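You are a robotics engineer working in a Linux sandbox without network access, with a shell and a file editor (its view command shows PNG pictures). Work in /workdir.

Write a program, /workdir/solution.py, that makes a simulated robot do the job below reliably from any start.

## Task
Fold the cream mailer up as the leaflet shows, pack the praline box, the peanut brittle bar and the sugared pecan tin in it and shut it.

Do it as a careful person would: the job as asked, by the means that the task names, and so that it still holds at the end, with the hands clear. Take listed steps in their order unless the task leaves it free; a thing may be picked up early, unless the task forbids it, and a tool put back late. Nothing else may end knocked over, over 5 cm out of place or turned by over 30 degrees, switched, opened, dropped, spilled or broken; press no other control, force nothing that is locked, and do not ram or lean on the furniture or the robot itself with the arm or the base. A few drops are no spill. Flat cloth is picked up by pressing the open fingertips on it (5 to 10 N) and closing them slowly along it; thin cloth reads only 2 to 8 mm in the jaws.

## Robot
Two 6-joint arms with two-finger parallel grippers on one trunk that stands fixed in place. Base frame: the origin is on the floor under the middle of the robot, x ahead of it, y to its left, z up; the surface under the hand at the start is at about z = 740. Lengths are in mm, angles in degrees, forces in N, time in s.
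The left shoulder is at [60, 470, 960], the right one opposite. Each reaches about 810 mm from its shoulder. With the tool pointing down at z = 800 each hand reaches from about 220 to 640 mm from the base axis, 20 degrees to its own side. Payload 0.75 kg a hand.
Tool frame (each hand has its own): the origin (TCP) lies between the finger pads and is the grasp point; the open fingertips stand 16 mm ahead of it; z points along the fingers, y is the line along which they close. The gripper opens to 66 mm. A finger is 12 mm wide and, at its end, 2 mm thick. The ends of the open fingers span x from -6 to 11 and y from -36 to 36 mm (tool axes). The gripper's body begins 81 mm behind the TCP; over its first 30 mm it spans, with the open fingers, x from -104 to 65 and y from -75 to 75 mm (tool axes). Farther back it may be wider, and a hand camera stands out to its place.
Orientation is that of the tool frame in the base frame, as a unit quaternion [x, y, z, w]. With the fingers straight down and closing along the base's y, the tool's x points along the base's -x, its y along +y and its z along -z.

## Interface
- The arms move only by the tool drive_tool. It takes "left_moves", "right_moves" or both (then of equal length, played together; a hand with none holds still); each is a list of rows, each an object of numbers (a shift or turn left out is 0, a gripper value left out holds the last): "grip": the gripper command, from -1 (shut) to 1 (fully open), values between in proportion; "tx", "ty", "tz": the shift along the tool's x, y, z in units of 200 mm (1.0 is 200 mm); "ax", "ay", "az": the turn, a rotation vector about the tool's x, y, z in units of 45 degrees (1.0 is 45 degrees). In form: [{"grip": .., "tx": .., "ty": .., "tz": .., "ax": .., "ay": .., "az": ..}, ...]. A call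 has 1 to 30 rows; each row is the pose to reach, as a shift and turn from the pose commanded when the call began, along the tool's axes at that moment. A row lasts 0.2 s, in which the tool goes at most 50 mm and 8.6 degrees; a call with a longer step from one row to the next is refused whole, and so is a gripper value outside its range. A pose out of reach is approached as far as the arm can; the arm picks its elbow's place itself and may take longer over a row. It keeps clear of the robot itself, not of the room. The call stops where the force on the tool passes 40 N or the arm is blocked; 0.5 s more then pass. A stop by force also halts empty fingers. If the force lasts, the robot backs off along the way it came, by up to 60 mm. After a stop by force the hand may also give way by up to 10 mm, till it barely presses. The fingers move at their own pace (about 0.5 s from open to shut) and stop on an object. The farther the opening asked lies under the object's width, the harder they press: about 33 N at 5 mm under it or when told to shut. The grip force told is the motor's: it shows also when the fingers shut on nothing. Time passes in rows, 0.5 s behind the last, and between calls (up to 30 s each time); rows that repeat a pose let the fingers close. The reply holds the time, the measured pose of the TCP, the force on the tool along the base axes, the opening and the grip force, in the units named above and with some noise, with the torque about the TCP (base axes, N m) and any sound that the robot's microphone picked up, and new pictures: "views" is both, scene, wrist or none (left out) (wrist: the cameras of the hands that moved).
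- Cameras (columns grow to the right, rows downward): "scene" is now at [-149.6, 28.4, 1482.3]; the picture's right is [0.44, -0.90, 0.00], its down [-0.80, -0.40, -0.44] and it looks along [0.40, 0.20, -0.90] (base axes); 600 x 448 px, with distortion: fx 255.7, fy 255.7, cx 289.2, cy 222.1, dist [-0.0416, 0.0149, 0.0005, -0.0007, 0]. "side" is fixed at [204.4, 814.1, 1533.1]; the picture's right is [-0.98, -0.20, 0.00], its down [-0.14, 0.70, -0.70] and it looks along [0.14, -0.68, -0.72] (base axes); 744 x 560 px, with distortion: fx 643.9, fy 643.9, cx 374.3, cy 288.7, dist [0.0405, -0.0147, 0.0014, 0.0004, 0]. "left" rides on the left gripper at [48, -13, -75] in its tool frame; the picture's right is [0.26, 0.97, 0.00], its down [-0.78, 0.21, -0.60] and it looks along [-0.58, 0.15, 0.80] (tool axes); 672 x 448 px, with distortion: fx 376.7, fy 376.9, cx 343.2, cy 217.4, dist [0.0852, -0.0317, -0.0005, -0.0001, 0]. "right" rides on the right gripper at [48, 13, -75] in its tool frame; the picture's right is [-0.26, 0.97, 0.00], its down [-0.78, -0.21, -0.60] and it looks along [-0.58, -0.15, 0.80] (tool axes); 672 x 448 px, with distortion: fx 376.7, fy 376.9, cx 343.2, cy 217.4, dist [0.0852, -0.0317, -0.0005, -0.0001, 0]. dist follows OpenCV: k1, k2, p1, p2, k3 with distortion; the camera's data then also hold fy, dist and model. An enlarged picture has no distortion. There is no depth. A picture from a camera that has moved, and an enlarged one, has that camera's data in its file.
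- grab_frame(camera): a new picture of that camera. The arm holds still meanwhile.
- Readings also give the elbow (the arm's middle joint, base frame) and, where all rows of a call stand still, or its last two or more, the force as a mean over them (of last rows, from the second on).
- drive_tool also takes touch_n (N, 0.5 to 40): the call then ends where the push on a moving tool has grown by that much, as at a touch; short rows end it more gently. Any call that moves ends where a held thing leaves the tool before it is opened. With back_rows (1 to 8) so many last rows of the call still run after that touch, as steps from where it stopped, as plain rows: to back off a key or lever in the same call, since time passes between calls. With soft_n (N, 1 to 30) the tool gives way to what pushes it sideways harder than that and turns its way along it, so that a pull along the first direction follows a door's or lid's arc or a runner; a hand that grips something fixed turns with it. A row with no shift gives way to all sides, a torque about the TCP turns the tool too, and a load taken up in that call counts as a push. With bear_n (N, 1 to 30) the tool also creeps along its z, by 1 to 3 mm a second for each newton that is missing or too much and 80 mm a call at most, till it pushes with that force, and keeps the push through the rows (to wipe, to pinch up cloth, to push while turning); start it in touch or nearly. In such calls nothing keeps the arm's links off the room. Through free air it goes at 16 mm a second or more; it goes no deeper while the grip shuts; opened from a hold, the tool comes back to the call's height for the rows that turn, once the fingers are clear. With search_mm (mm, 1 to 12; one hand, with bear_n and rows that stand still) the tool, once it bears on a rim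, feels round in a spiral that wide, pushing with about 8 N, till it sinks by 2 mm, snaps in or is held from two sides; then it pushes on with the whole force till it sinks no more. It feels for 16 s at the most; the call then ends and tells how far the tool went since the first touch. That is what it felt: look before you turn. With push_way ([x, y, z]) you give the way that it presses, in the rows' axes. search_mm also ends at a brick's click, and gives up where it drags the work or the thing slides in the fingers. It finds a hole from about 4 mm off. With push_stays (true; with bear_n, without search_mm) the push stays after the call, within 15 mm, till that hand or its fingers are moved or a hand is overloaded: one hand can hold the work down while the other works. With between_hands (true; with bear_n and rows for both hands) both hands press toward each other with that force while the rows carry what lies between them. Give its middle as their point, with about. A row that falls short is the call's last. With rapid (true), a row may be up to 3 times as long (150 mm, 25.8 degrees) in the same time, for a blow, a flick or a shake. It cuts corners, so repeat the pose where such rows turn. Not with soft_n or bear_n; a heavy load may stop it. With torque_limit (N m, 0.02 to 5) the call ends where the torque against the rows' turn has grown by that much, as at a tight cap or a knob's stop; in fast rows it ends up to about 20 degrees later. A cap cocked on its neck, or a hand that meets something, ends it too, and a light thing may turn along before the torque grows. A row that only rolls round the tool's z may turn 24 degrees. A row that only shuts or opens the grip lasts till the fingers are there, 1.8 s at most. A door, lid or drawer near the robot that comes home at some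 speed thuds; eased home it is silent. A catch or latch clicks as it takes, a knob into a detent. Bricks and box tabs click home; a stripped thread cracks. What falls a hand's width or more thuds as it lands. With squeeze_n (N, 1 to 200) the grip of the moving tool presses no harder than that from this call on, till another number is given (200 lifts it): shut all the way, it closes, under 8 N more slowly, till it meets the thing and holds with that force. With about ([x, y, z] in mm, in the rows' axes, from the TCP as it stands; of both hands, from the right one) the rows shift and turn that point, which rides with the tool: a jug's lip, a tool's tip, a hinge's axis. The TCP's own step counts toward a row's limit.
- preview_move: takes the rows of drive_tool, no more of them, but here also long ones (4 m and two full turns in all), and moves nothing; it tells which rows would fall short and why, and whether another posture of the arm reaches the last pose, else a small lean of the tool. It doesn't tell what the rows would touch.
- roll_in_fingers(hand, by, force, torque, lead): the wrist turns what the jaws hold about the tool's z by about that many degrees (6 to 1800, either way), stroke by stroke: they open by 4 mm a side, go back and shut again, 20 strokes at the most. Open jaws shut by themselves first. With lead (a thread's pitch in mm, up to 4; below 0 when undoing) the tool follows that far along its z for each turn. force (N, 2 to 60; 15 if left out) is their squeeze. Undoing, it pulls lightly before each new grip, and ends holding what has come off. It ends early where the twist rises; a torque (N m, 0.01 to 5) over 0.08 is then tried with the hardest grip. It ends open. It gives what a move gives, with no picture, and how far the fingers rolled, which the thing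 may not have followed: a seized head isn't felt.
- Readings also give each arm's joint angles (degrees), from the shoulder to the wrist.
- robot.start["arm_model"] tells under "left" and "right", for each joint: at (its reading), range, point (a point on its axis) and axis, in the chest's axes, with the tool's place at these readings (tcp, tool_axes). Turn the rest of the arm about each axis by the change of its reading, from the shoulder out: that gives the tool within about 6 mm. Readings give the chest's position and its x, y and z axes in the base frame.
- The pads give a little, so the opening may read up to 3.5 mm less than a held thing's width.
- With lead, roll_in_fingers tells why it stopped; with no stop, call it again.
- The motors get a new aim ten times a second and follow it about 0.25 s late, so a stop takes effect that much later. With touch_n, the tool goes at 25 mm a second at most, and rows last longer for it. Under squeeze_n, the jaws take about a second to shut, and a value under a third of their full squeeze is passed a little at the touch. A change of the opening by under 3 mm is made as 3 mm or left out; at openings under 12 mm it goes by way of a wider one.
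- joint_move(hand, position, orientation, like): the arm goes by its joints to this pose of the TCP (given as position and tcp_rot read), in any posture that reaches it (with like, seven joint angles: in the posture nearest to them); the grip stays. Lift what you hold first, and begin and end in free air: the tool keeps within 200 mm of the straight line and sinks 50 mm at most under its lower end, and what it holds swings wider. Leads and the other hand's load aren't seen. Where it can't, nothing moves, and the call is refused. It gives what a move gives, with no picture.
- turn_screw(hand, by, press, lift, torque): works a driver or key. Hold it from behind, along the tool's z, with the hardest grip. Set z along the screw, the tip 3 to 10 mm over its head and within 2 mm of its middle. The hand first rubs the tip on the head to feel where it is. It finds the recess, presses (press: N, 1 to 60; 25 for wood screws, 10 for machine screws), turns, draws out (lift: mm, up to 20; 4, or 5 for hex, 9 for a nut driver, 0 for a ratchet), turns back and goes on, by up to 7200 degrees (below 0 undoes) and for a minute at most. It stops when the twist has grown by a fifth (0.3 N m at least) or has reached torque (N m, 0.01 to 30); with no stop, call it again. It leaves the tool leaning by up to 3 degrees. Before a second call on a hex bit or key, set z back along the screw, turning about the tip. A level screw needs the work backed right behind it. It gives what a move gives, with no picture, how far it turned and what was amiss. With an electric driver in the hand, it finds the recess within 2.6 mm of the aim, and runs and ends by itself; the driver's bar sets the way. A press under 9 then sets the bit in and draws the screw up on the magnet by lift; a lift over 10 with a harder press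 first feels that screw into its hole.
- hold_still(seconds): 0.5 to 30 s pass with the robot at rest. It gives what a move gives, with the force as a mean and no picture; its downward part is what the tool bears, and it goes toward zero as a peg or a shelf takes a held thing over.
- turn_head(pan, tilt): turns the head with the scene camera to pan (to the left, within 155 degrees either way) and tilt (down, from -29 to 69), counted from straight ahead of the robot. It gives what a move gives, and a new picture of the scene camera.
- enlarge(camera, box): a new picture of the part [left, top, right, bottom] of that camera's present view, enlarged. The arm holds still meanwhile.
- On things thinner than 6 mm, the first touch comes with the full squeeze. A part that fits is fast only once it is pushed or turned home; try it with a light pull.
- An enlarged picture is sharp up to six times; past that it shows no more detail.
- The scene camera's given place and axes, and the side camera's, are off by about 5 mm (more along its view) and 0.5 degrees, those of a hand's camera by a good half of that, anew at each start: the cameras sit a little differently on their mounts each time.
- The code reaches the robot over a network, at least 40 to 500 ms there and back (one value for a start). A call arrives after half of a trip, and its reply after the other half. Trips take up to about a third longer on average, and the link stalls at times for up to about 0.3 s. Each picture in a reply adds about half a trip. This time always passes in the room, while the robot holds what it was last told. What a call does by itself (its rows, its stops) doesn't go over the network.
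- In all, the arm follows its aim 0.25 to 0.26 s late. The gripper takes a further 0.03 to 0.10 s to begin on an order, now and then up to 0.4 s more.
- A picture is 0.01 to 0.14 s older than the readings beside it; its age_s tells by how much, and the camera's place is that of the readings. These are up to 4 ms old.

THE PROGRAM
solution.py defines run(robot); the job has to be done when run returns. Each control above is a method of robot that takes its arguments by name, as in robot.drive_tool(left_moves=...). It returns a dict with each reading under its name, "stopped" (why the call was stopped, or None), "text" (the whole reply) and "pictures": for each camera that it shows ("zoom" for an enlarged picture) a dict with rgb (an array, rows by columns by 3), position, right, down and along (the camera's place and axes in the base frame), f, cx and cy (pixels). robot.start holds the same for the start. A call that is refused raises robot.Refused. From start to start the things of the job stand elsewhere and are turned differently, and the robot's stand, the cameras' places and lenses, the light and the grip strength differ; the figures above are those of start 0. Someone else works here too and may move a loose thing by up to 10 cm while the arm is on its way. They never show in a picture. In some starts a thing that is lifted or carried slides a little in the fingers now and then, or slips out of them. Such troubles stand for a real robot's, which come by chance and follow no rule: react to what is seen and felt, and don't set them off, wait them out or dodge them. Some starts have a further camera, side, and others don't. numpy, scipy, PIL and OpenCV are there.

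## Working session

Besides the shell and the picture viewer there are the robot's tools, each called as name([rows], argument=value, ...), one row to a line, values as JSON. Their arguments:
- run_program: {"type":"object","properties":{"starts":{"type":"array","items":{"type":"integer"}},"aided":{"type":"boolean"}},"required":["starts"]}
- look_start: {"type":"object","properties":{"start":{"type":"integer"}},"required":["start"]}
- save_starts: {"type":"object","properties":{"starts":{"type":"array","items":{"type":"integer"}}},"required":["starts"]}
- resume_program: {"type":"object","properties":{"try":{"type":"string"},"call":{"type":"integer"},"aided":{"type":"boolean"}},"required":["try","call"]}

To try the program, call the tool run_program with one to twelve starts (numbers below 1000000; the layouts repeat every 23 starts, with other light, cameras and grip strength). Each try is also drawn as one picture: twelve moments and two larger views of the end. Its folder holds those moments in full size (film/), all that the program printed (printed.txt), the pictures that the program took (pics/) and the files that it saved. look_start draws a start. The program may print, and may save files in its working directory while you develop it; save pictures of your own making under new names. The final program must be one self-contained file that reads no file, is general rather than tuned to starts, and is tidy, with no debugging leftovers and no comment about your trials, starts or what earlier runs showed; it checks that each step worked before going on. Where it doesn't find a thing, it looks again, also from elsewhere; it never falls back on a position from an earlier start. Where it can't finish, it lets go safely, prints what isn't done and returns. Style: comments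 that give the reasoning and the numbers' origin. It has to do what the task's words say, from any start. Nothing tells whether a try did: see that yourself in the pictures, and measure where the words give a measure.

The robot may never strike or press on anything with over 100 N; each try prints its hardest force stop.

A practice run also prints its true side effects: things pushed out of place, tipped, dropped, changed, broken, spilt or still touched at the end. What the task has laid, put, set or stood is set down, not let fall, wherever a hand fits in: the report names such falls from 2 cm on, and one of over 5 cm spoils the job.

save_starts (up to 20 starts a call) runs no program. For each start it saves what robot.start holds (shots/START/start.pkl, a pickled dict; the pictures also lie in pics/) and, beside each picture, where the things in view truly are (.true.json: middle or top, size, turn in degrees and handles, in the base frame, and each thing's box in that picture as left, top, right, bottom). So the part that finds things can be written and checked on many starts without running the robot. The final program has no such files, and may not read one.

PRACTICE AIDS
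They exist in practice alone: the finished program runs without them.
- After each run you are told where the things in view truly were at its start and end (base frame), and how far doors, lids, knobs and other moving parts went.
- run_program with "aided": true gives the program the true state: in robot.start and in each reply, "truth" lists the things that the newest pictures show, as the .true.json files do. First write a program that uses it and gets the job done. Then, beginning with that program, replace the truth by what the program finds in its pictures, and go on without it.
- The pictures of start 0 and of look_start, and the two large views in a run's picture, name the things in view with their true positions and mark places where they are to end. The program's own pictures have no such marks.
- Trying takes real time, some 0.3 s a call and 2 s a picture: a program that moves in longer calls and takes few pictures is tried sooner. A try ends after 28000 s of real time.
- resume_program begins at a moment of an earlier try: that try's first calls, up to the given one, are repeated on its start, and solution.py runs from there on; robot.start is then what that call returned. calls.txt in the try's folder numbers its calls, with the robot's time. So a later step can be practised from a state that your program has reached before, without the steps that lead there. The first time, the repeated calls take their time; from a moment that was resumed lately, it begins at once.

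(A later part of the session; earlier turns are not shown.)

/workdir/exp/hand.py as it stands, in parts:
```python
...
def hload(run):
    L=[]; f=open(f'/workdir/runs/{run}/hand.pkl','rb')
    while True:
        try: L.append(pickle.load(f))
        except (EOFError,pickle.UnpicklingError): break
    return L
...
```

```bash
cd /workdir && cp -r src old/src_071 && grep -h "GRIP\|SLID\|INSIDE\|TROUBLE" runs/071_start46/log.txt runs/071_start49/log.txt | cut -c1-170; echo; for s in 48 55 59 60 64 66 67 68; do echo "-- $s"; grep -h "GRIP\|SLID\|INSIDE\|TROUBLE" runs/071_start$s/log.txt | cut -c1-150; done
```

```text
  #59 GRIP True (array([ 2.9, -0. ,  3.9]), np.int64(48), 'true off', array([-1.2, -1. ,  0.4]))
  #84 GRIP True (array([ 2.8, -0. ,  1.3]), np.int64(24), 'true off', array([-3.9,  0.1,  0.3]))
  #535 GRIP True (array([4.1, 0. , 2.5]), np.int64(44), 'true off', array([-1.1,  3.2,  0.6]))
  #539 SLID False 44 43 true off [-0.3 -0.4  0.5]
  #551 INSIDE [ 0.1 12.   3. ] true [ 1.2 10.8  3. ]
  #565 GRIP True (array([0.7, 0. , 3.5]), np.int64(50), 'true off', array([-1.4, -2. ,  0.1]))
  #569 SLID True 50 0 true off [-2.8  0.5  0.3]
  #580 GRIP True (array([3. , 0. , 4.3]), np.int64(48), 'true off', array([-2.2,  2.8,  0. ]))
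  #592 INSIDE [-3.  4. 19.] true [-3.8  4.8 19. ]
  #606 GRIP True (array([4.2, 0. , 3.1]), np.int64(23), 'true off', array([-2.1, -1.2,  0.2]))
  #610 SLID True 23 12 true off [-2.2  2.   0.9]
  #619 GRIP False None
TROUBLE the sugared pecan tin could not be gripped again
  #639 GRIP True (array([5.6, 0. , 4.3]), np.int64(22), 'true off', array([0.7, 0.4, 0.4]))
  #643 SLID True 22 11 true off [-2.   2.4  0.2]
  #652 GRIP False None
TROUBLE the sugared pecan tin could not be gripped again
  #672 GRIP True (array([5.4, 0. , 3.4]), np.int64(22), 'true off', array([0.3, 0.2, 0.3]))
  #676 SLID True 22 11 true off [-1.   2.1 -0.1]
  #685 GRIP False None
TROUBLE the sugared pecan tin could not be gripped again
  #68 GRIP True (array([ 3.2, -0. ,  5.1]), np.int64(48), 'true off', array([ 2.7, -2.8, -0.3]))
  #436 GRIP True (array([ 2.5, -0. ,  4.5]), np.int64(46), 'true off', array([ 2.2,  1.2, -0.3]))
  #440 SLID False 46 47 true off [ 0.2 -1.7  0.1]
  #452 INSIDE [ 0.1 12.   3. ] true [-0.2 12.3  3. ]
  #466 GRIP True (array([0.8, 0. , 3.6]), np.int64(50), 'true off', array([ 1.8, -2.8,  0.2]))
  #470 SLID False 50 50 true off [-0.1  2.2  0.6]
  #482 INSIDE [-1.  6. 19.] true [-0.2  5.2 19. ]
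  #496 GRIP True (array([5.3, 0. , 3.1]), np.int64(22), 'true off', array([3.1, 0.2, 0.3]))
  #500 SLID True 22 15 true off [-0.   2.4  0.5]
  #509 GRIP False None
TROUBLE the sugared pecan tin could not be gripped again
  #529 GRIP True (array([ 5.3, -0. ,  3.4]), np.int64(22), 'true off', array([3.4, 1.1, 0.2]))
  #533 SLID True 22 11 true off [0.6 3.3 0.1]
  #542 GRIP False None
TROUBLE the sugared pecan tin could not be gripped again
  #562 GRIP True (array([7.4, 0. , 3.3]), np.int64(20), 'true off', array([ 3.6,  1.9, -0.3]))
  #566 SLID True 20 10 true off [0.2 3.4 0.2]
  #575 GRIP False None
TROUBLE the sugared pecan tin could not be gripped again

-- 48
  #59 GRIP True (array([2.4, 0. , 3.9]), np.int64(46), 'true off', array([ 1.5, -1.7,  0. ]))
  #84 GRIP True (array([7.3, 0. , 2.9]), np.int64(20), 'true off', array([ 1. ,  0.6, -0.5]))
  #492 GRIP True (array([ 5.3, -0. ,  3.2]), np.int64(43), 'true off', array([ 1.7, -1.2, -0.1]))
  #496 SLID False 43 43 true off [ 0.3 -1.2  0.2]
  #508 INSIDE [ 0.1 12.   3. ] true [ 0.4 12.4  3. ]
  #537 GRIP True (array([ 7.1, -0. ,  4.2]), np.int64(44), 'true off', array([ 3.9, -2.1, -0.3]))
  #541 SLID False 44 45 true off [-1.   4.2 -1.6]
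  #553 INSIDE [-4.9 14.1 19. ] true [-4.6  9.5 19. ]
  #567 GRIP True (array([8.2, 0. , 2.5]), np.int64(19), 'true off', array([ 0.4,  1.7, -1.4]))
  #571 SLID True 19 14 true off [-1.4  3.  -0.5]
  #582 GRIP True (array([13.1, -0. ,  1.7]), np.int64(14), 'true off', array([-1. ,  8.3, -0.5]))
  #594 INSIDE [-8.9 10.1 35. ] true [-8.6  9.  35. ]
-- 55
  #59 GRIP True (array([ 2.3, -0. ,  3.3]), np.int64(46), 'true off', array([ 0.4, -1.1,  0.2]))
  #84 GRIP True (array([ 5.2, -0. ,  3. ]), np.int64(22), 'true off', array([ 1.8,  0.1, -0. ]))
  #524 GRIP True (array([ 0.4, -0. ,  4.4]), np.int64(48), 'true off', array([-0.9,  0.1,  0.3]))
  #528 SLID False 48 48 true off [-0.7 -0.5 -0.1]
  #540 INSIDE [ 1.1 11.   3. ] true [-0.6 10.6  3. ]
  #554 GRIP True (array([2.1, 0. , 4.9]), np.int64(49), 'true off', array([3.6, 6.3, 0. ]))
  #558 SLID False 49 50 true off [-0.8  8.9 -2.1]
  #570 INSIDE [-7.9  8.1 19. ] true [-8.7  6.6 19. ]
  #584 GRIP True (array([ 4.3, -0. ,  3.2]), np.int64(23), 'true off', array([ 2.8, -1.3, -0. ]))
  #588 SLID False 23 22 true off [ 0.1  7.1 -0.1]
  #600 INSIDE [-4.9  9.  35. ] true [-6.7  6.1 35. ]
-- 59
  #85 GRIP True (array([3.1, 0. , 4.7]), np.int64(48), 'true off', array([ 0.2, -1.3, -0.3]))
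  #453 GRIP True (array([ 0. , -0. ,  2.5]), np.int64(48), 'true off', array([-0.4,  4.1, -0.3]))
  #459 SLID False 48 48 true off [-0.3 -2.3 -0.3]
  #471 INSIDE [ 3. 12.  3.] true [ 3.1 12.   3. ]
  #485 GRIP True (array([ 1.9, -0. ,  4.3]), np.int64(49), 'true off', array([ 1.2, -1.7,  0.2]))
  #489 SLID False 49 49 true off [-0.5  1.   0.1]
  #501 INSIDE [-0.  5. 19.] true [ 0.1  5.6 19. ]
  #515 GRIP True (array([ 3.5, -0. ,  4.2]), np.int64(24), 'true off', array([ 3.5, -0.4, -0.4]))
  #519 SLID False 24 24 true off [-0.2  3.4  0.1]
  #531 INSIDE [-4.  7. 35.] true [-3.8  6.6 35. ]
-- 60
  #59 GRIP True (array([ 5. , -0. ,  4.1]), np.int64(46), 'true off', array([ 1.8, -2.8,  0.2]))
  #550 GRIP True (array([ 4.2, -0. ,  2.8]), np.int64(44), 'true off', array([0. , 0.6, 0.8]))
  #554 SLID False 44 44 true off [-1.  -0.4  0.4]
  #566 INSIDE [-0.1 12.   3. ] true [-0.5 11.5  3. ]
  #580 GRIP True (array([ 0.7, -0. ,  3.5]), np.int64(50), 'true off', array([ 2.2, -1.4,  0.1]))
  #584 SLID True 50 50 true off [0.2 1.  0.4]
  #595 GRIP True (array([3.7, 0. , 3. ]), np.int64(47), 'true off', array([-0.1,  3.9, -0.4]))
  #607 INSIDE [-4.  4. 19.] true [-3.5  4.9 19. ]
  #621 GRIP True (array([6.5, 0. , 3.8]), np.int64(21), 'true off', array([ 4.5, -0.8, -0.4]))
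  #625 SLID True 21 11 true off [ 0.   3.5 -0.6]
  #634 GRIP False None
TROUBLE the sugared pecan tin could not be gripped again
  #654 GRIP True (array([ 3.2, -0. ,  3. ]), np.int64(24), 'true off', array([ 4. ,  1.3, -0.1]))
  #658 SLID True 24 13 true off [ 0.7  3.3 -0.3]
  #667 GRIP False None
TROUBLE the sugared pecan tin could not be gripped again
  #687 GRIP True (array([ 3.2, -0. ,  3.2]), np.int64(24), 'true off', array([ 3. ,  1. , -0.2]))
  #691 SLID True 24 16 true off [0.8 3.4 0.8]
  #700 GRIP False None
TROUBLE the sugared pecan tin could not be gripped again
-- 64
  #59 GRIP True (array([3.3, 0. , 3.4]), np.int64(45), 'true off', array([-1.2,  2.5,  0.1]))
  #84 GRIP True (array([ 6.5, -0. ,  1.8]), np.int64(44), 'true off', array([-0.8, -5.5,  0.2]))
  #109 GRIP True (array([7.2, 0. , 2.4]), np.int64(20), 'true off', array([-0.6,  7.7, -0. ]))
  #562 GRIP True (array([2.3, 0. , 3.3]), np.int64(46), 'true off', array([-2. ,  3.1,  0.2]))
  #566 SLID True 46 39 true off [-2.7 -1.9 -4.2]
  #577 GRIP True (array([1.1, 0. , 2.6]), np.int64(47), 'true off', array([-3.6, -3. ,  0.3]))
  #589 INSIDE [ 2. 11.  3.] true [ 1.1 10.1  3. ]
  #603 GRIP True (array([1.8, 0. , 3.6]), np.int64(49), 'true off', array([ 2.3, -0.8, -0.5]))
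  #607 SLID True 49 74 true off [-0.5  2.9 -1. ]
  #618 GRIP True (array([-0.2,  0. ,  3.9]), np.int64(51), 'true off', array([-0.5,  1.9, -0.4]))
  #630 INSIDE [-1. 10. 19.] true [-1.9  5.9 19. ]
  #644 GRIP True (array([ 5.5, -0. ,  3.9]), np.int64(22), 'true off', array([ 3.8, -0.1, -0.5]))
  #648 SLID False 22 22 true off [-0.9  5.3 -2. ]
  #660 INSIDE [-5.  9. 35.] true [-5.9  6.8 35. ]
-- 66
  #63 GRIP True (array([ 3. , -0. ,  4.3]), np.int64(48), 'true off', array([ 2.1, -1.6, -0.1]))
  #463 GRIP True (array([1.3, 0. , 3.9]), np.int64(47), 'true off', array([-0. ,  1.5, -0. ]))
  #467 SLID False 47 45 true off [-0.5 -0.4  0.4]
  #479 INSIDE [-0. 12.  3.] true [-0.3 12.6  3. ]
  #493 GRIP True (array([ 1.8, -0. ,  3.5]), np.int64(49), 'true off', array([ 2.2, -1.7, -0.1]))
  #497 SLID False 49 49 true off [0.3 0.5 0.2]
  #509 INSIDE [-0.  7. 19.] true [ 0.7  6.4 19. ]
  #523 GRIP True (array([ 5.6, -0. ,  4.4]), np.int64(22), 'true off', array([ 4.9,  0.1, -0.1]))
  #527 SLID True 22 16 true off [ 0.4  2.5 -0.1]
  #538 GRIP True (array([14.6,  0. ,  3.8]), np.int64(13), 'true off', array([ 0.6,  9.9, -0. ]))
  #550 INSIDE [-10.   9.  35.] true [-10.3   8.2  35. ]
-- 67
  #59 GRIP True (array([ 1.7, -0. ,  5.5]), np.int64(47), 'true off', array([ 0.9,  2.7, -0.1]))
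TROUBLE the arm was stopped in row 3 (left hand): the held thing left the tool; the commanded pose is now the measured one
TROUBLE the arm was stopped in row 3 (left hand): the held thing left the tool; the commanded pose is now the measured one
  #535 GRIP True (array([ 1.7, -0. ,  5.4]), np.int64(47), 'true off', array([ 0.3, -0.6, -0.7]))
  #539 SLID False 47 47 true off [ 0.6 -0.6  0.2]
  #551 INSIDE [ 1.9 11.   3. ] true [-0.3 12.7  3. ]
  #565 GRIP True (array([ 3.5, -0. ,  2.3]), np.int64(47), 'true off', array([ 2.2, -5.6, -0.1]))
  #571 SLID True 47 43 true off [ 1.2  5.9 -2.7]
  #582 GRIP True (array([ 2.6, -0. ,  2.7]), np.int64(48), 'true off', array([ 1.2,  4.5, -0.6]))
TROUBLE the arm was stopped in row 7 (right hand): the held thing left the tool; the commanded pose is now the measured one
  #613 GRIP True (array([-0. ,  0. ,  4.6]), np.int64(51), 'true off', array([1.1, 3.5, 0.2]))
  #617 SLID False 51 51 true off [0.9 3.3 0.5]
  #629 INSIDE [-4.  2. 19.] true [-4.3  4.  19. ]
  #643 GRIP True (array([2.1, 0. , 2.8]), np.int64(25), 'true off', array([ 2.4, -4.8, -0.8]))
  #649 SLID True 25 20 true off [ 1.2  3.7 -0.2]
  #660 GRIP True (array([ 4.3, -0. ,  3.3]), np.int64(23), 'true off', array([1.7, 7.4, 0.8]))
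  #672 INSIDE [-6.1  8.9 35. ] true [-8.3  8.3 35. ]
-- 68
  #63 GRIP True (array([3. , 0. , 4.4]), np.int64(48), 'true off', array([-0. , -0.9,  0.1]))
  #456 GRIP True (array([2.2, 0. , 2.9]), np.int64(46), 'true off', array([-0.8, -0.2, -0.3]))
  #460 SLID False 46 46 true off [-0.7 -0.1  0.2]
  #472 INSIDE [ 0.3 12.   3. ] true [ 0.4 10.8  3. ]
  #486 GRIP True (array([ 4.8, -0. ,  3.3]), np.int64(46), 'true off', array([ 1. , -0. , -0.5]))
  #490 SLID False 46 47 true off [-0.3  1.8  0.4]
  #502 INSIDE [-1.8  6.1 19. ] true [-1.7  6.6 19. ]
  #516 GRIP True (array([ 3.3, -0. ,  3.4]), np.int64(24), 'true off', array([-4. ,  1.2, -0.4]))
  #520 SLID True 24 19 true off [-0.5  1.2  1. ]
  #531 GRIP True (array([ 9.1, -0. ,  2.1]), np.int64(18), 'true off', array([-0.9,  8.3,  0.3]))
  #543 INSIDE [-9.8  8.3 35. ] true [-9.7  7.  35. ]
```

```bash
cd /workdir && cat exp/hand.py && python exp/hand.py 3 0.6 071_start46:606:tin 071_start46:610:tin 071_start46:619:tin 071_start46:565:bar 071_start46:569:bar 071_start64:607:bar
```

```text
import sys; sys.path.insert(0,'/workdir/exp')
from looks import *
def hload(run):
    L=[]; f=open(f'/workdir/runs/{run}/hand.pkl','rb')
    while True:
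        try: L.append(pickle.load(f))
        except (EOFError,pickle.UnpicklingError): break
    return L
def hview(l): return View({**l['pic'],'rgb':cv2.imdecode(l['rgb'],1)},l['camera'])
def hraw(l): return np.ascontiguousarray(cv2.imdecode(l['rgb'],1)[...,::-1])
if __name__=='__main__':
    ims=[];lab=[]
    for a in sys.argv[3:]:
        run,n,name=a.split(':'); l=[l for l in hload(run) if l['n']==int(n)][0]; v=hview(l); name=[k for k in ITEMS if name in k][0]
        p,R=l['where']; c,yaw,fit=find_item(v,name,p-120,p+120); im=hraw(l)
        for z in (0,16): cv2.polylines(im,[np.int32(v.pixels(np.c_[c[:2]+item_outline(name,yaw),np.full(len(item_outline(name)),740+z)]))],True,(0,255,0),1)
        s=colour_score(v,*ITEMS[name][2:]); ims+=[im,cv2.cvtColor(np.uint8(127+127*s),cv2.COLOR_GRAY2BGR)]; lab+=[f'{a} fit {fit:.2f} {R.T@(c-p)}','']
    tile(ims,int(sys.argv[1]),lab,float(sys.argv[2]))Traceback (most recent call last):
  File "/workdir/exp/hand.py", line 14, in <module>
    run,n,name=a.split(':'); l=[l for l in hload(run) if l['n']==int(n)][0]; v=hview(l); name=[k for k in ITEMS if name in k][0]
                               ~~~~~~~~~~~~~~~~~~~~~~~~~~~~~~~~~~~~~~~~~^^^
IndexError: list index out of range
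```

```bash
cd /workdir && cat > tmp/t.py <<'E'
import sys; sys.path.insert(0,'/workdir/exp')
from hand import *
for r in ('071_start46','071_start64'): print([(l['n'],l['by']) for l in hload(r) if l['n']>550][:22])
E
python tmp/t.py
```

```text
[(557, '<genexpr>'), (558, '<genexpr>'), (563, 'end_of'), (569, 'end_of'), (578, 'end_of'), (598, '<genexpr>'), (599, '<genexpr>'), (604, 'end_of'), (610, 'end_of'), (619, 'end_of'), (631, '<genexpr>'), (632, '<genexpr>'), (637, 'end_of'), (643, 'end_of'), (652, 'end_of'), (664, '<genexpr>'), (665, '<genexpr>'), (670, 'end_of'), (676, 'end_of'), (685, 'end_of')]
[(554, '<genexpr>'), (555, '<genexpr>'), (560, 'end_of'), (566, 'end_of'), (575, 'end_of'), (595, '<genexpr>'), (596, '<genexpr>'), (601, 'end_of'), (607, 'end_of'), (616, 'end_of'), (636, '<genexpr>'), (637, '<genexpr>'), (642, 'end_of'), (648, 'end_of')]
```

```bash
cd /workdir && python exp/hand.py 4 0.55 071_start46:604:tin 071_start46:610:tin 071_start46:619:tin 071_start46:563:bar 071_start46:569:bar 071_start64:607:bar
```

```text
(no output)
```

View /workdir/tmp/a.png

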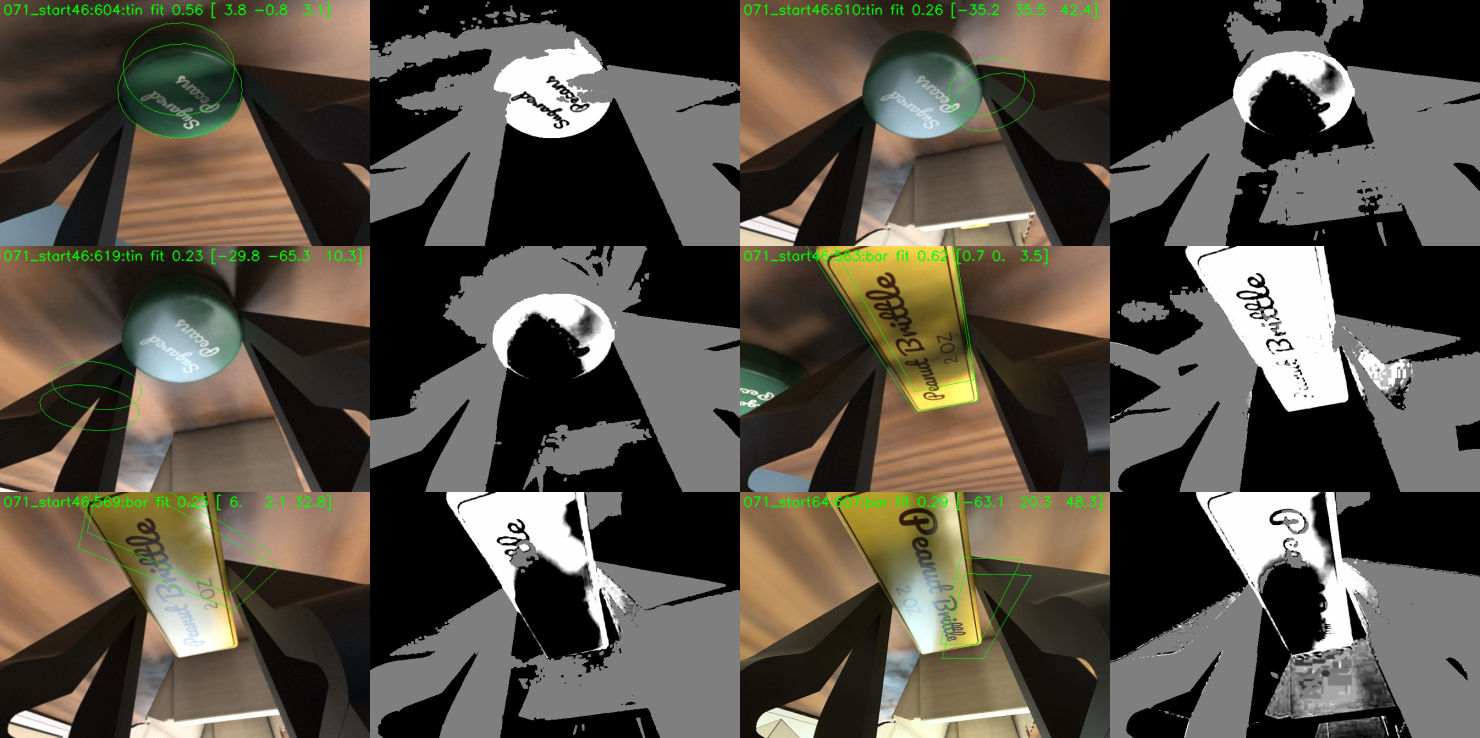

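```bash
cd /workdir && awk '/== .*shut the lid/{f=1} f' runs/071_start66/log.txt | cut -c1-170; echo; cut -c1-150 runs/071_start62/log.txt | tail -22; echo; cut -c1-150 runs/071_start61/log.txt | head -20
```

```text
== #655 t989 shut the lid
  #660 tuck_in L -0,-12,132 e-0,0,1 w58 |
  #662 tuck_in L -0,-17,107 e-0,-0,-4 w52 | K=82 D=43
  #664 tuck_in L -1,-9,104 e-1,2,1 w36 | K=115 D=46
  #666 tuck_in L -1,-20,84 e-1,2,1 w36 | D=61
  #668 tuck_in L -1,-32,83 e-1,7,2 w66 | K=109 D=54
  #670 tuck_in L -2,-40,78 e-2,3,-1 w66 | mailer[374  4  2 -88  0] K=105 D=68
  #672 tuck_in L -2,-43,74 e-2,3,-2 w66 | K=99 D=80
  #674 tuck_in L -2,-44,63 e-2,3,-1 w66 | D=92 K=88
  #677 tuck_in L -0,-44,112 e-0,3,1 w66 |
  #681 SEE q0.93 [375.1   1.5] -88.1 D94 K73 ERR [-1.4  0.4] -0.1 K-15 (1s)
== #681 t1028 let go
  #685 SEE q0.97 [374.9   1. ] -88.4 D46 K69 ERR [-1.8 -0. ] -0.3 D-46 K-20 (1s)
== #685 t1035 shut the lid
  #686 SEE q0.97 [374.8   1.1] -88.5 K64 ERR [-1.9  0.1] -0.4 D-45 K-24 (0s)
  #691 feel_down R 91,-16,65 e-1,-1,2 w44 |
  #693 hold_top R 92,-15,65 e1,0,-0 w43 |
  #694 SEE q0.97 [374.9   0.8] -88.6 K61 ERR [-1.9 -0.2] -0.2 D-45 K-27 lW+6 (0s)
  #699 tuck_in L -1,-13,129 e-1,1,0 w57 |
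  #701 tuck_in L -2,-13,106 e-2,5,-6 w52 |
  #703 tuck_in L -6,0,99 e-6,12,-3 w36 |
  #705 tuck_in L -6,-11,82 e-6,10,0 w36 | bar[380  4 27 91  0]
  #707 tuck_in L -1,-44,74 e-1,-5,-6 w66 |
  #709 tuck_in L -2,-47,73 e-2,-4,-6 w66 |
  #711 tuck_in L -3,-48,69 e-3,-2,-6 w66 |
  #713 tuck_in L -3,-48,63 e-3,-1,-1 w66 |
  #716 tuck_in L 1,-47,112 e1,0,1 w66 |
  #720 SEE q0.94 [374.9   0.7] -88.5 D94 K74 ERR [-1.6  0.2] 0.0 K-14 lW+6 (1s)
== #720 t1084 let go
  #724 SEE q0.93 [374.7   0.7] -88.5 D94 ERR [-1.6  0.2] -0.0 K-13 lW+6 (1s)
END t1091 real 1534

  #67 stow R 60,433,103 e-1,1,0 w45 |
  #75 pick R 125,354,53 e1,0,-0 w66 |
  #79 pick R 151,304,3 e1,1,-1 w66 |
  #81 grip R 151,302,3 e1,0,-2 w52 | tin[ 264 -236  8 -44  0]
  #84 grip R 153,302,32 e2,-0,-1 w52 | tin[ 263 -236  37 -43  0]
  #84 GRIP True (array([ 3., -0.,  2.]), np.int64(24), 'true off', array([-1.3,  1.1, -0.1]))
  #86 stow R 103,530,33 e-0,-1,0 w52 | tin[ 357 -449  37 -88  0]
  #88 set_down R 103,530,3 e0,0,2 w51 | tin[ 357 -449  8 -88  0]
  #90 set_down R 104,531,3 e1,1,0 w58 |
  #92 stow R 108,550,101 e-1,0,1 w58 |
  #100 drag L -65,-76,13 e0,-1,0 w0 R 61,150,13 e1,0,-0 w0 |
  #102 feel_down L -64,-76,4 e1,-1,2 w0 R 61,151,3 e1,1,1 w0 |
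  #104 feel_down R 61,151,3 e1,1,5 w0 |
  #106 drag L 53,14,3 e-3,-1,-1 w0 R -139,185,6 e-1,-2,2 w0 | mailer[ 390  52  2 -122  0]
  #108 drag L 63,18,4 e3,2,-1 w0 R -141,184,5 e-3,-4,5 w0 |
TROUBLE the hands find no place to press the blank
== #115 t113 lay the blank straight
TROUBLE the hands find no place to press the blank
== #118 t113 lay the blank straight
TROUBLE the hands find no place to press the blank
== #121 t113 lay the blank straight
END t113 real 139

== #0 t0 find the mailer
  #1 joint  mailer[421 -22  2 31  0] box[407 278  8 45  0] bar[ 431 -278  8 109  0] tin[ 423 -422  8 -123  0]
CAL [ 0.9  0.3 -0.1 -4.2 -0.5  1.4] [-0.   0.9 -1.1  2.1 -2.3 -0.5] [-0.  -0.3 -0.5 -7.7 -7.4 17.1] (array([6. , 7.5]), np.float64(0.3))
== #43 t53 lay the blank straight
  #50 pick L 89,248,52 e-1,-1,-2 w66 |
  #54 pick L 145,262,6 e1,-1,2 w66 |
  #56 grip L 147,261,5 e3,-1,1 w49 | box[409 276  8 45  0]
  #59 grip L 147,261,33 e1,-1,-2 w49 | box[410 276 36 44  0]
  #59 GRIP True (array([3.5, 0. , 4.4]), np.int64(45), 'true off', array([ 0.6,  0.2, -0.3]))
TROUBLE there is no free place for the praline box
  #61 set_down L 147,263,5 e-0,2,1 w49 | box[408 278  8 45  0]
  #63 set_down L 147,264,5 e0,1,1 w55 |
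  #65 set_on_table L 149,260,8 e2,-1,3 w55 |
  #67 retreat L 151,258,10 e2,-3,3 w66 |
== #70 t83 lay the blank straight
  #77 pick L 92,250,54 e0,2,0 w66 |
  #81 pick L 145,260,6 e-0,-2,2 w66 |
  #83 grip L 145,261,4 e1,-1,0 w49 | box[410 277  8 45  0]
  #86 grip L 146,259,35 e1,-2,1 w49 | box[412 276 39 45  0]
  #86 GRIP True (array([ 0.5, -0. ,  4.5]), np.int64(48), 'true off', array([0.3, 0.1, 0.1]))
```

```bash
cd /workdir && awk '/== .*lock the right/{f=1} /== .*crease the left side/{f=0} f' runs/071_start60/log.txt | cut -c1-150; echo; awk '/== .*left back ear/{f=1} /== .*left front ear/{f=0} f' runs/071_start55/log.txt | cut -c1-150; echo;  awk '/== .*crease the back/{f=1} /== .*crease the front/{f=0} f' runs/071_start67/log.txt | cut -c1-150
```

```text
== #315 t498 lock the right side
  #322 roll_side R 89,-17,26 e-2,1,6 w10 | rT=93 ri=11 rfe=90 ro=90 rbe=90 ri=108 rT=70
  #324 wipe_down R 91,-18,26 e2,-1,0 w8 | mailer[372  0  2 -90  0] ri=104 rT=77
  #326 wipe_down R 91,-19,25 e0,-1,-2 w9 | ri=100 rT=80
  #328 wipe_down R 91,-19,25 e0,-1,-2 w9 |
  #330 wipe_down R 92,-19,24 e1,-1,-3 w9 |
  #332 wipe_down R 92,-19,22 e1,-1,-4 w9 | ri=98 rT=83
  #334 wipe_down R 92,-19,21 e1,-2,-6 w10 |
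  #336 wipe_down R 94,-19,19 e3,-2,-7 w12 |
  #338 wipe_down R 94,-19,18 e-0,0,-1 w12 | mailer[370 -1  2 -90  0]
  #340 wipe_down R 95,-19,18 e1,1,-1 w30 |
  #342 press_ridge R 95,-18,78 e0,1,-0 w30 |
  #344 press_ridge R 93,-19,75 e1,-1,-0 w0 |
  #346 feel_down R 93,-19,66 e1,-1,2 w0 |
  #348 press R 93,-19,66 e0,-0,-0 w0 |
  #352 press_ridge R 92,-18,74 e2,0,-1 w0 |
  #354 feel_down R 91,-18,66 e1,1,2 w0 |
  #356 press R 91,-18,66 e1,-0,-0 w0 |
  #360 press_ridge R 93,-20,74 e-0,-1,-1 w0 |
  #362 feel_down R 92,-19,66 e-1,-1,2 w0 |
  #364 press R 93,-19,66 e1,0,-0 w0 |
  #370 SEE q0.97 [371.2  -5.9] -90.9 ro90 rT98 ri80 ERR [-1.1  0. ] -0.1 rT+14 ri-15 rbe-6 (2s)
== #370 t564 lock the right side
  #375 roll_side R 89,-19,31 e1,-1,1 w36 |
  #377 wipe_down R 89,-19,31 e0,0,-0 w8 |
  #379 wipe_down R 89,-18,31 e0,0,-1 w9 | ri=94 rT=86
  #381 wipe_down R 89,-19,30 e0,-0,-1 w9 |
  #383 wipe_down R 89,-18,29 e0,0,-2 w9 |
  #385 wipe_down R 89,-18,27 e0,0,-4 w9 |
  #387 wipe_down R 90,-19,26 e1,0,-6 w10 | ri=92 rT=89
  #389 wipe_down R 91,-19,24 e2,-1,-7 w12 |
  #393 wipe_down R 91,-18,22 e-0,1,-2 w9 | STOP stopped in row 8 (right hand): the held thing left the tool; mailer[369 -3  2 -91  0]
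  #395 wipe_down R 91,-18,23 e0,2,-1 w30 |
  #397 press_ridge R 87,-15,87 e-5,2,9 w30 | mailer[367 -3  2 -91  0]
  #399 press_ridge R 85,-16,84 e-3,1,9 w0 |
  #401 feel_down R 84,-16,73 e-4,2,9 w0 |
  #403 press R 88,-18,72 e4,-3,-1 w0 |
  #405 lift_off R 84,-17,89 e-4,2,9 w0 |
  #407 press_ridge R 81,-15,86 e-6,3,11 w0 |
  #409 feel_down R 82,-16,74 e-4,2,10 w0 |
  #411 press R 87,-20,67 e5,-4,-7 w0 |
  #413 lift_off R 83,-18,83 e-4,2,9 w0 |
  #415 press_ridge R 86,-16,84 e-4,2,9 w0 |
  #417 feel_down R 87,-15,74 e-3,3,10 w0 |
  #419 press R 93,-20,66 e6,-5,-9 w0 |
  #421 lift_off R 90,-17,82 e-4,3,9 w0 |
  #423 leave R 227,-12,115 e-3,3,5 w0 |
  #425 SEE q0.97 [369.   -7.7] -91.1 ro90 rT105 ri73 ERR [-1.2  0.1] -0.1 rT+17 ri-18 rbe-7 (2s)

== #245 t310 fold the left back ear in
  #246 SEE q0.98 [373.3  -4.3] -90.9  ERR [-1.3 -1.2] -0.2  (0s)
  #251 hold_wall R 44,-49,37 e-1,1,-0 w2 |
  #253 hold_wall R 44,-46,37 e-1,-1,-0 w2 | f=88
  #255 hold_wall R 44,-46,37 e-0,0,-0 w2 | mailer[377 -3  1 -90  0]
  #256 SEE q0.98 [371.3  -4.4] -90.5 f89 rfe0 ERR [-1.1 -1.1] -0.1  (1s)
  #261 fold_ear L -95,53,27 e-27,32,4 w0 | mailer[380 -5  1 -92  0] lbe=35 lW=8 b=95
  #264 fold_ear L -165,0,35 e0,0,-1 w0 | mailer[374 -2  2 -88  0] f=91 lbe=18 lW=1 b=82
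  #268 SEE q0.98 [368.   -4.2] -88.4 lfe-3 lbe20 ERR [-1.1 -1.9] 0.1  (1s)
== #268 t348 fold the left back ear in
  #273 fold_ear L -67,19,24 e2,-3,0 w0 | lbe=132 b=74
  #276 fold_ear L -164,-1,35 e1,-1,-1 w0 | lbe=77
  #278 leave L -230,2,110 e-0,1,-0 w0 | mailer[376 -2  2 -89  0]
  #280 SEE q0.98 [370.   -3.6] -89.7 b72 lfe0 lbe78 ERR [-1.  -1.4] -0.2  (1s)

== #109 t126 crease the back wall
  #110 SEE q1.00 [378.4  -1.4] -89.9  ERR [-0.8 -1.5] -0.1  (0s)
  #115 feel_down R 40,70,4 e-2,1,4 w0 |
  #117 press R 40,70,3 e-0,0,-1 w0 |
  #118 SEE q1.00 [378.6  -0.7] -89.9  ERR [-0.8 -1.2] -0.1  (0s)
  #123 feel_down L -16,-82,9 e-1,-1,2 w66 |
  #125 feel_down L -16,-82,9 e-1,-1,6 w66 |
  #127 scoop L -14,-76,10 e1,-1,2 w66 |
  #129 scoop L -19,-64,16 e-4,10,1 w66 |
  #131 scoop L -15,-78,11 e0,2,1 w66 |
  #133 scoop L -14,-75,9 e1,-1,0 w66 |
  #137 scoop L -15,50,155 e0,1,-2 w66 |
  #140 crease_back L -14,-55,117 e1,-1,-1 w66 |
  #147 SEE q1.00 [378.7  -0.7] -89.9 tipped b0 ERR [-1.1 -1.4] -0.0  (1s)
== #147 t193 crease the back wall
  #148 SEE q1.00 [378.9  -0.7] -89.9  ERR [-0.8 -1.4] -0.0  (0s)
  #153 feel_down R 42,70,4 e-0,1,4 w0 |
  #155 press R 41,71,4 e-0,0,-1 w0 |
  #156 SEE q1.00 [379.5   0.4] -89.8  ERR [-0.5 -1.1] -0.1  (0s)
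  #161 feel_down L -15,-81,9 e0,-0,2 w66 |
  #163 scoop L -14,-76,9 e1,-1,1 w66 |
  #165 scoop L -14,-75,14 e1,-1,-1 w66 | mailer[378  4  3 -90  2] b=2
  #167 scoop L -15,-79,11 e-0,0,1 w66 |
  #169 scoop L -14,-75,9 e1,-0,0 w66 |
  #173 scoop L -13,44,154 e2,-5,-3 w66 | mailer[385  4 25 -90 31] f=7 b=31 mailer[412  4 44 -90 76] b=75
  #176 crease_back L -16,-55,117 e-1,-1,-0 w66 | mailer[389  3 31 -90 42] b=41 f=1
  #183 SEE q1.00 [379.1  -1.2] -89.9 tipped b41 ERR [-0.6 -1.4] 0.0  (1s)
```

```bash
cd /workdir && awk '/== .*pack the praline/{f=1} /== .*pack the sugared/{f=0} f' runs/071_start67/log.txt | cut -c1-140 | grep -v SEE | head -64; grep -l "left the tool" runs/071*/log.txt; grep -A6 "left the tool" runs/063*/log.txt | cut -c1-170 | head -30
```

```text
== #469 t786 pack the praline box
  #477 pick L -409,22,53 e1,0,-1 w66 |
  #481 pick L -356,28,6 e1,5,2 w66 |
  #483 grip L -356,27,5 e2,4,1 w49 | box[399 354  8 89  0]
  #486 grip L -355,29,36 e0,0,0 w35 | STOP stopped in row 3 (left hand): the held thing left the tool; 
TROUBLE the arm was stopped in row 3 (left hand): the held thing left the tool; the commanded pose is now the measured one
  #488 retreat L -355,28,36 e-0,-0,0 w47 |
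  #490 leave L -362,33,116 e1,5,6 w47 |
== #492 t814 pack the praline box
  #497 pick L -409,27,54 e1,-0,1 w66 | box[361 273  8 88  0]
  #501 pick L -427,28,96 e2,1,1 w66 |
  #506 pick L -328,-10,53 e0,-0,-0 w66 |
  #510 pick L -275,-10,4 e-1,1,0 w66 |
  #512 grip L -273,-10,4 e1,1,-0 w49 |
  #515 grip L -272,-8,36 e0,0,0 w33 | STOP stopped in row 3 (left hand): the held thing left the tool; 
TROUBLE the arm was stopped in row 3 (left hand): the held thing left the tool; the commanded pose is now the measured one
  #517 retreat L -272,-7,37 e0,1,1 w45 |
  #519 leave L -277,-3,117 e3,4,7 w45 |
== #521 t846 pack the praline box
  #526 pick L -326,-10,54 e1,-1,1 w66 |
  #530 pick L -276,-8,6 e-1,1,2 w66 |
  #532 grip L -275,-8,6 e0,1,2 w49 | box[363 272  8 87  0]
  #535 grip L -275,-8,35 e-1,0,-0 w49 | box[364 272 37 87  0]
  #535 GRIP True (array([ 1.7, -0. ,  5.4]), np.int64(47), 'true off', array([ 0.3, -0.6, -0.7]))
  #537 put_in L -209,12,35 e0,0,-0 w49 | box[384 206 38 89  0]
  #539 SLID False 47 47 true off [ 0.6 -0.6  0.2]
  #541 put_in L 0,13,88 e-1,1,0 w49 | box[384 -3 92 89  0]
  #543 set_down L -0,11,7 e-1,-1,-0 w49 | box[382 -3 11 89  0]
  #545 set_down L -0,10,7 e0,-2,-0 w55 |
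  #547 put_in L 1,-1,100 e1,-1,0 w55 |
  #551 INSIDE [ 1.9 11.   3. ] true [-0.3 12.7  3. ]
== #551 t881 pack the peanut brittle bar
  #556 pick R 409,38,53 e-0,-0,0 w66 |
  #560 pick R 461,44,3 e-2,-0,-1 w66 |
  #562 grip R 462,45,3 e-2,0,-1 w40 | bar[ 413 -469  8  98  0]
  #565 grip R 462,45,32 e-0,0,-1 w40 | bar[ 413 -468  37  99  0]
  #565 GRIP True (array([ 3.5, -0. ,  2.3]), np.int64(47), 'true off', array([ 2.2, -5.6, -0.1]))
  #569 put_in R 208,7,33 e1,0,-0 w40 | bar[ 378 -223  34 -101  1] bar[ 376 -208  35 -90  0]
  #571 SLID True 47 43 true off [ 1.2  5.9 -2.7]
  #573 set_down R 206,8,4 e-1,1,2 w40 | bar[ 377 -207  8 -90  0]
  #575 set_down R 205,8,5 e-1,1,1 w45 |
  #577 set_on_table R 206,7,4 e-1,0,1 w45 |
  #579 grip R 206,6,3 e-1,-1,0 w40 | bar[ 375 -207  8 -90  0]
  #582 grip R 207,5,32 e1,-1,-1 w40 | bar[ 374 -208  36 -90  1]
  #582 GRIP True (array([ 2.6, -0. ,  2.7]), np.int64(48), 'true off', array([ 1.2,  4.5, -0.6]))
  #584 put_in R 148,7,87 e0,0,0 w12 | STOP stopped in row 7 (right hand): the held thing left the tool; bar[ 376 -175  8 -91  0]
TROUBLE the arm was stopped in row 7 (right hand): the held thing left the tool; the commanded pose is now the measured one
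  #586 retreat R 148,7,89 e-1,0,1 w24 |
  #588 leave R 228,12,138 e-2,4,8 w24 |
== #590 t924 pack the peanut brittle bar
  #595 pick R 229,8,54 e-0,2,1 w66 |
  #599 pick R 247,4,96 e-1,0,0 w66 |
  #604 pick R 229,11,54 e1,1,1 w66 |
  #608 pick R 177,7,5 e-0,-0,1 w66 |
  #610 grip R 176,8,4 e-2,1,0 w40 |
  #613 grip R 175,7,35 e-1,-1,1 w40 | bar[ 376 -174  39 -90  0]
  #613 GRIP True (array([-0. ,  0. ,  4.6]), np.int64(51), 'true off', array([1.1, 3.5, 0.2]))
  #615 put_in R 211,6,35 e-0,-1,0 w40 | bar[ 376 -210  39 -91  0]
  #617 SLID False 51 51 true off [0.9 3.3 0.5]
  #619 put_in R 1,7,87 e-0,0,0 w40 | bar[376  0 90 -91  0]
  #621 set_down R -1,5,23 e-2,-2,1 w40 | bar[374  1 27 -91  0]
  #623 set_down R -0,4,23 e0,-1,-1 w45 |
  #625 put_in R 1,-1,100 e1,-1,0 w45 |
  #629 INSIDE [-4.  2. 19.] true [-4.3  4.  19. ]
runs/071_start60/log.txt
runs/071_start67/log.txt
```

```bash
cd /workdir && cat exp/looks.py && python exp/looks.py 3 0.8 071_start66:681:r 071_start66:685:r 071_start66:685:s
```

```text
import sys,time,pickle; sys.path.insert(0,'/workdir/tmp')
from v import *
np.set_printoptions(precision=1,suppress=True,linewidth=200)
def load(run):
    L=[]; f=open(f'/workdir/runs/{run}/looks.pkl','rb')
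    while True:
        try: L.append(pickle.load(f))
        except (EOFError,pickle.UnpicklingError): break
    for l in L: l['run']=run
    return L
def view_of(l): return View({**l['pic'],'rgb':cv2.imdecode(l['pic']['rgb'],1)},l['camera'])
def raw(l): return np.ascontiguousarray(cv2.imdecode(l['pic']['rgb'],1)[...,::-1])
def overlay(l,box,view=None,dark=False):
    view=view or view_of(l); im=raw(l)
    if dark: im[view.dark>0]=(90,0,0)
    px,n,s=mailer_outline(view,lambda x:(box,view.camera))([0])
    for p,k in zip(px([0]),s): cv2.circle(im,tuple(np.int32(p*16)),16,(0,0,255) if k else (0,200,0),-1,cv2.LINE_AA,4)
    return im
def tile(ims,cols,labels=None,scale=1,out='/workdir/tmp/a.png'):
    h=max(i.shape[0] for i in ims); w=max(i.shape[1] for i in ims); o=[]
    for k,i in enumerate(ims):
        t=np.zeros((h,w,3),'u1'); t[:i.shape[0],:i.shape[1]]=i
        t=cv2.resize(t,None,fx=scale,fy=scale,interpolation=cv2.INTER_AREA)
        if labels: cv2.putText(t,str(labels[k]),(3,14),0,.45,(0,255,0),1,cv2.LINE_AA)
        o.append(t)
    while len(o)%cols: o.append(o[0]*0)
    cv2.imwrite(out,np.vstack([np.hstack(o[i:i+cols]) for i in range(0,len(o),cols)]))
def at(run,n): return [l for l in load(run) if l['n']==n][0]
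def truth_of(l):
    o,R,a=l['true']; b=Mailer(o,R,a); R=rot_z(b.yaw)
    return Mailer(np.r_[(b.at(0,44,1.5)-R@[0,44,1.5])[:2],740],R,b.angles,np.degrees(np.arcsin(-b.R[2,1]))>10)
if __name__=='__main__':
    ims=[];lab=[]
    for a in sys.argv[3:]:
        run,n,*k=a.split(':'); l=at(run,int(n)); k=k[0] if k else 'r'
        for c in k: ims.append({'r':lambda:raw(l),'s':lambda:overlay(l,Mailer(**l['seen'])),'t':lambda:overlay(l,truth_of(l))}[c]()); lab.append(f"{run} {n} {c} {l['step']}")
    tile(ims,int(sys.argv[1]),lab,float(sys.argv[2]))
```

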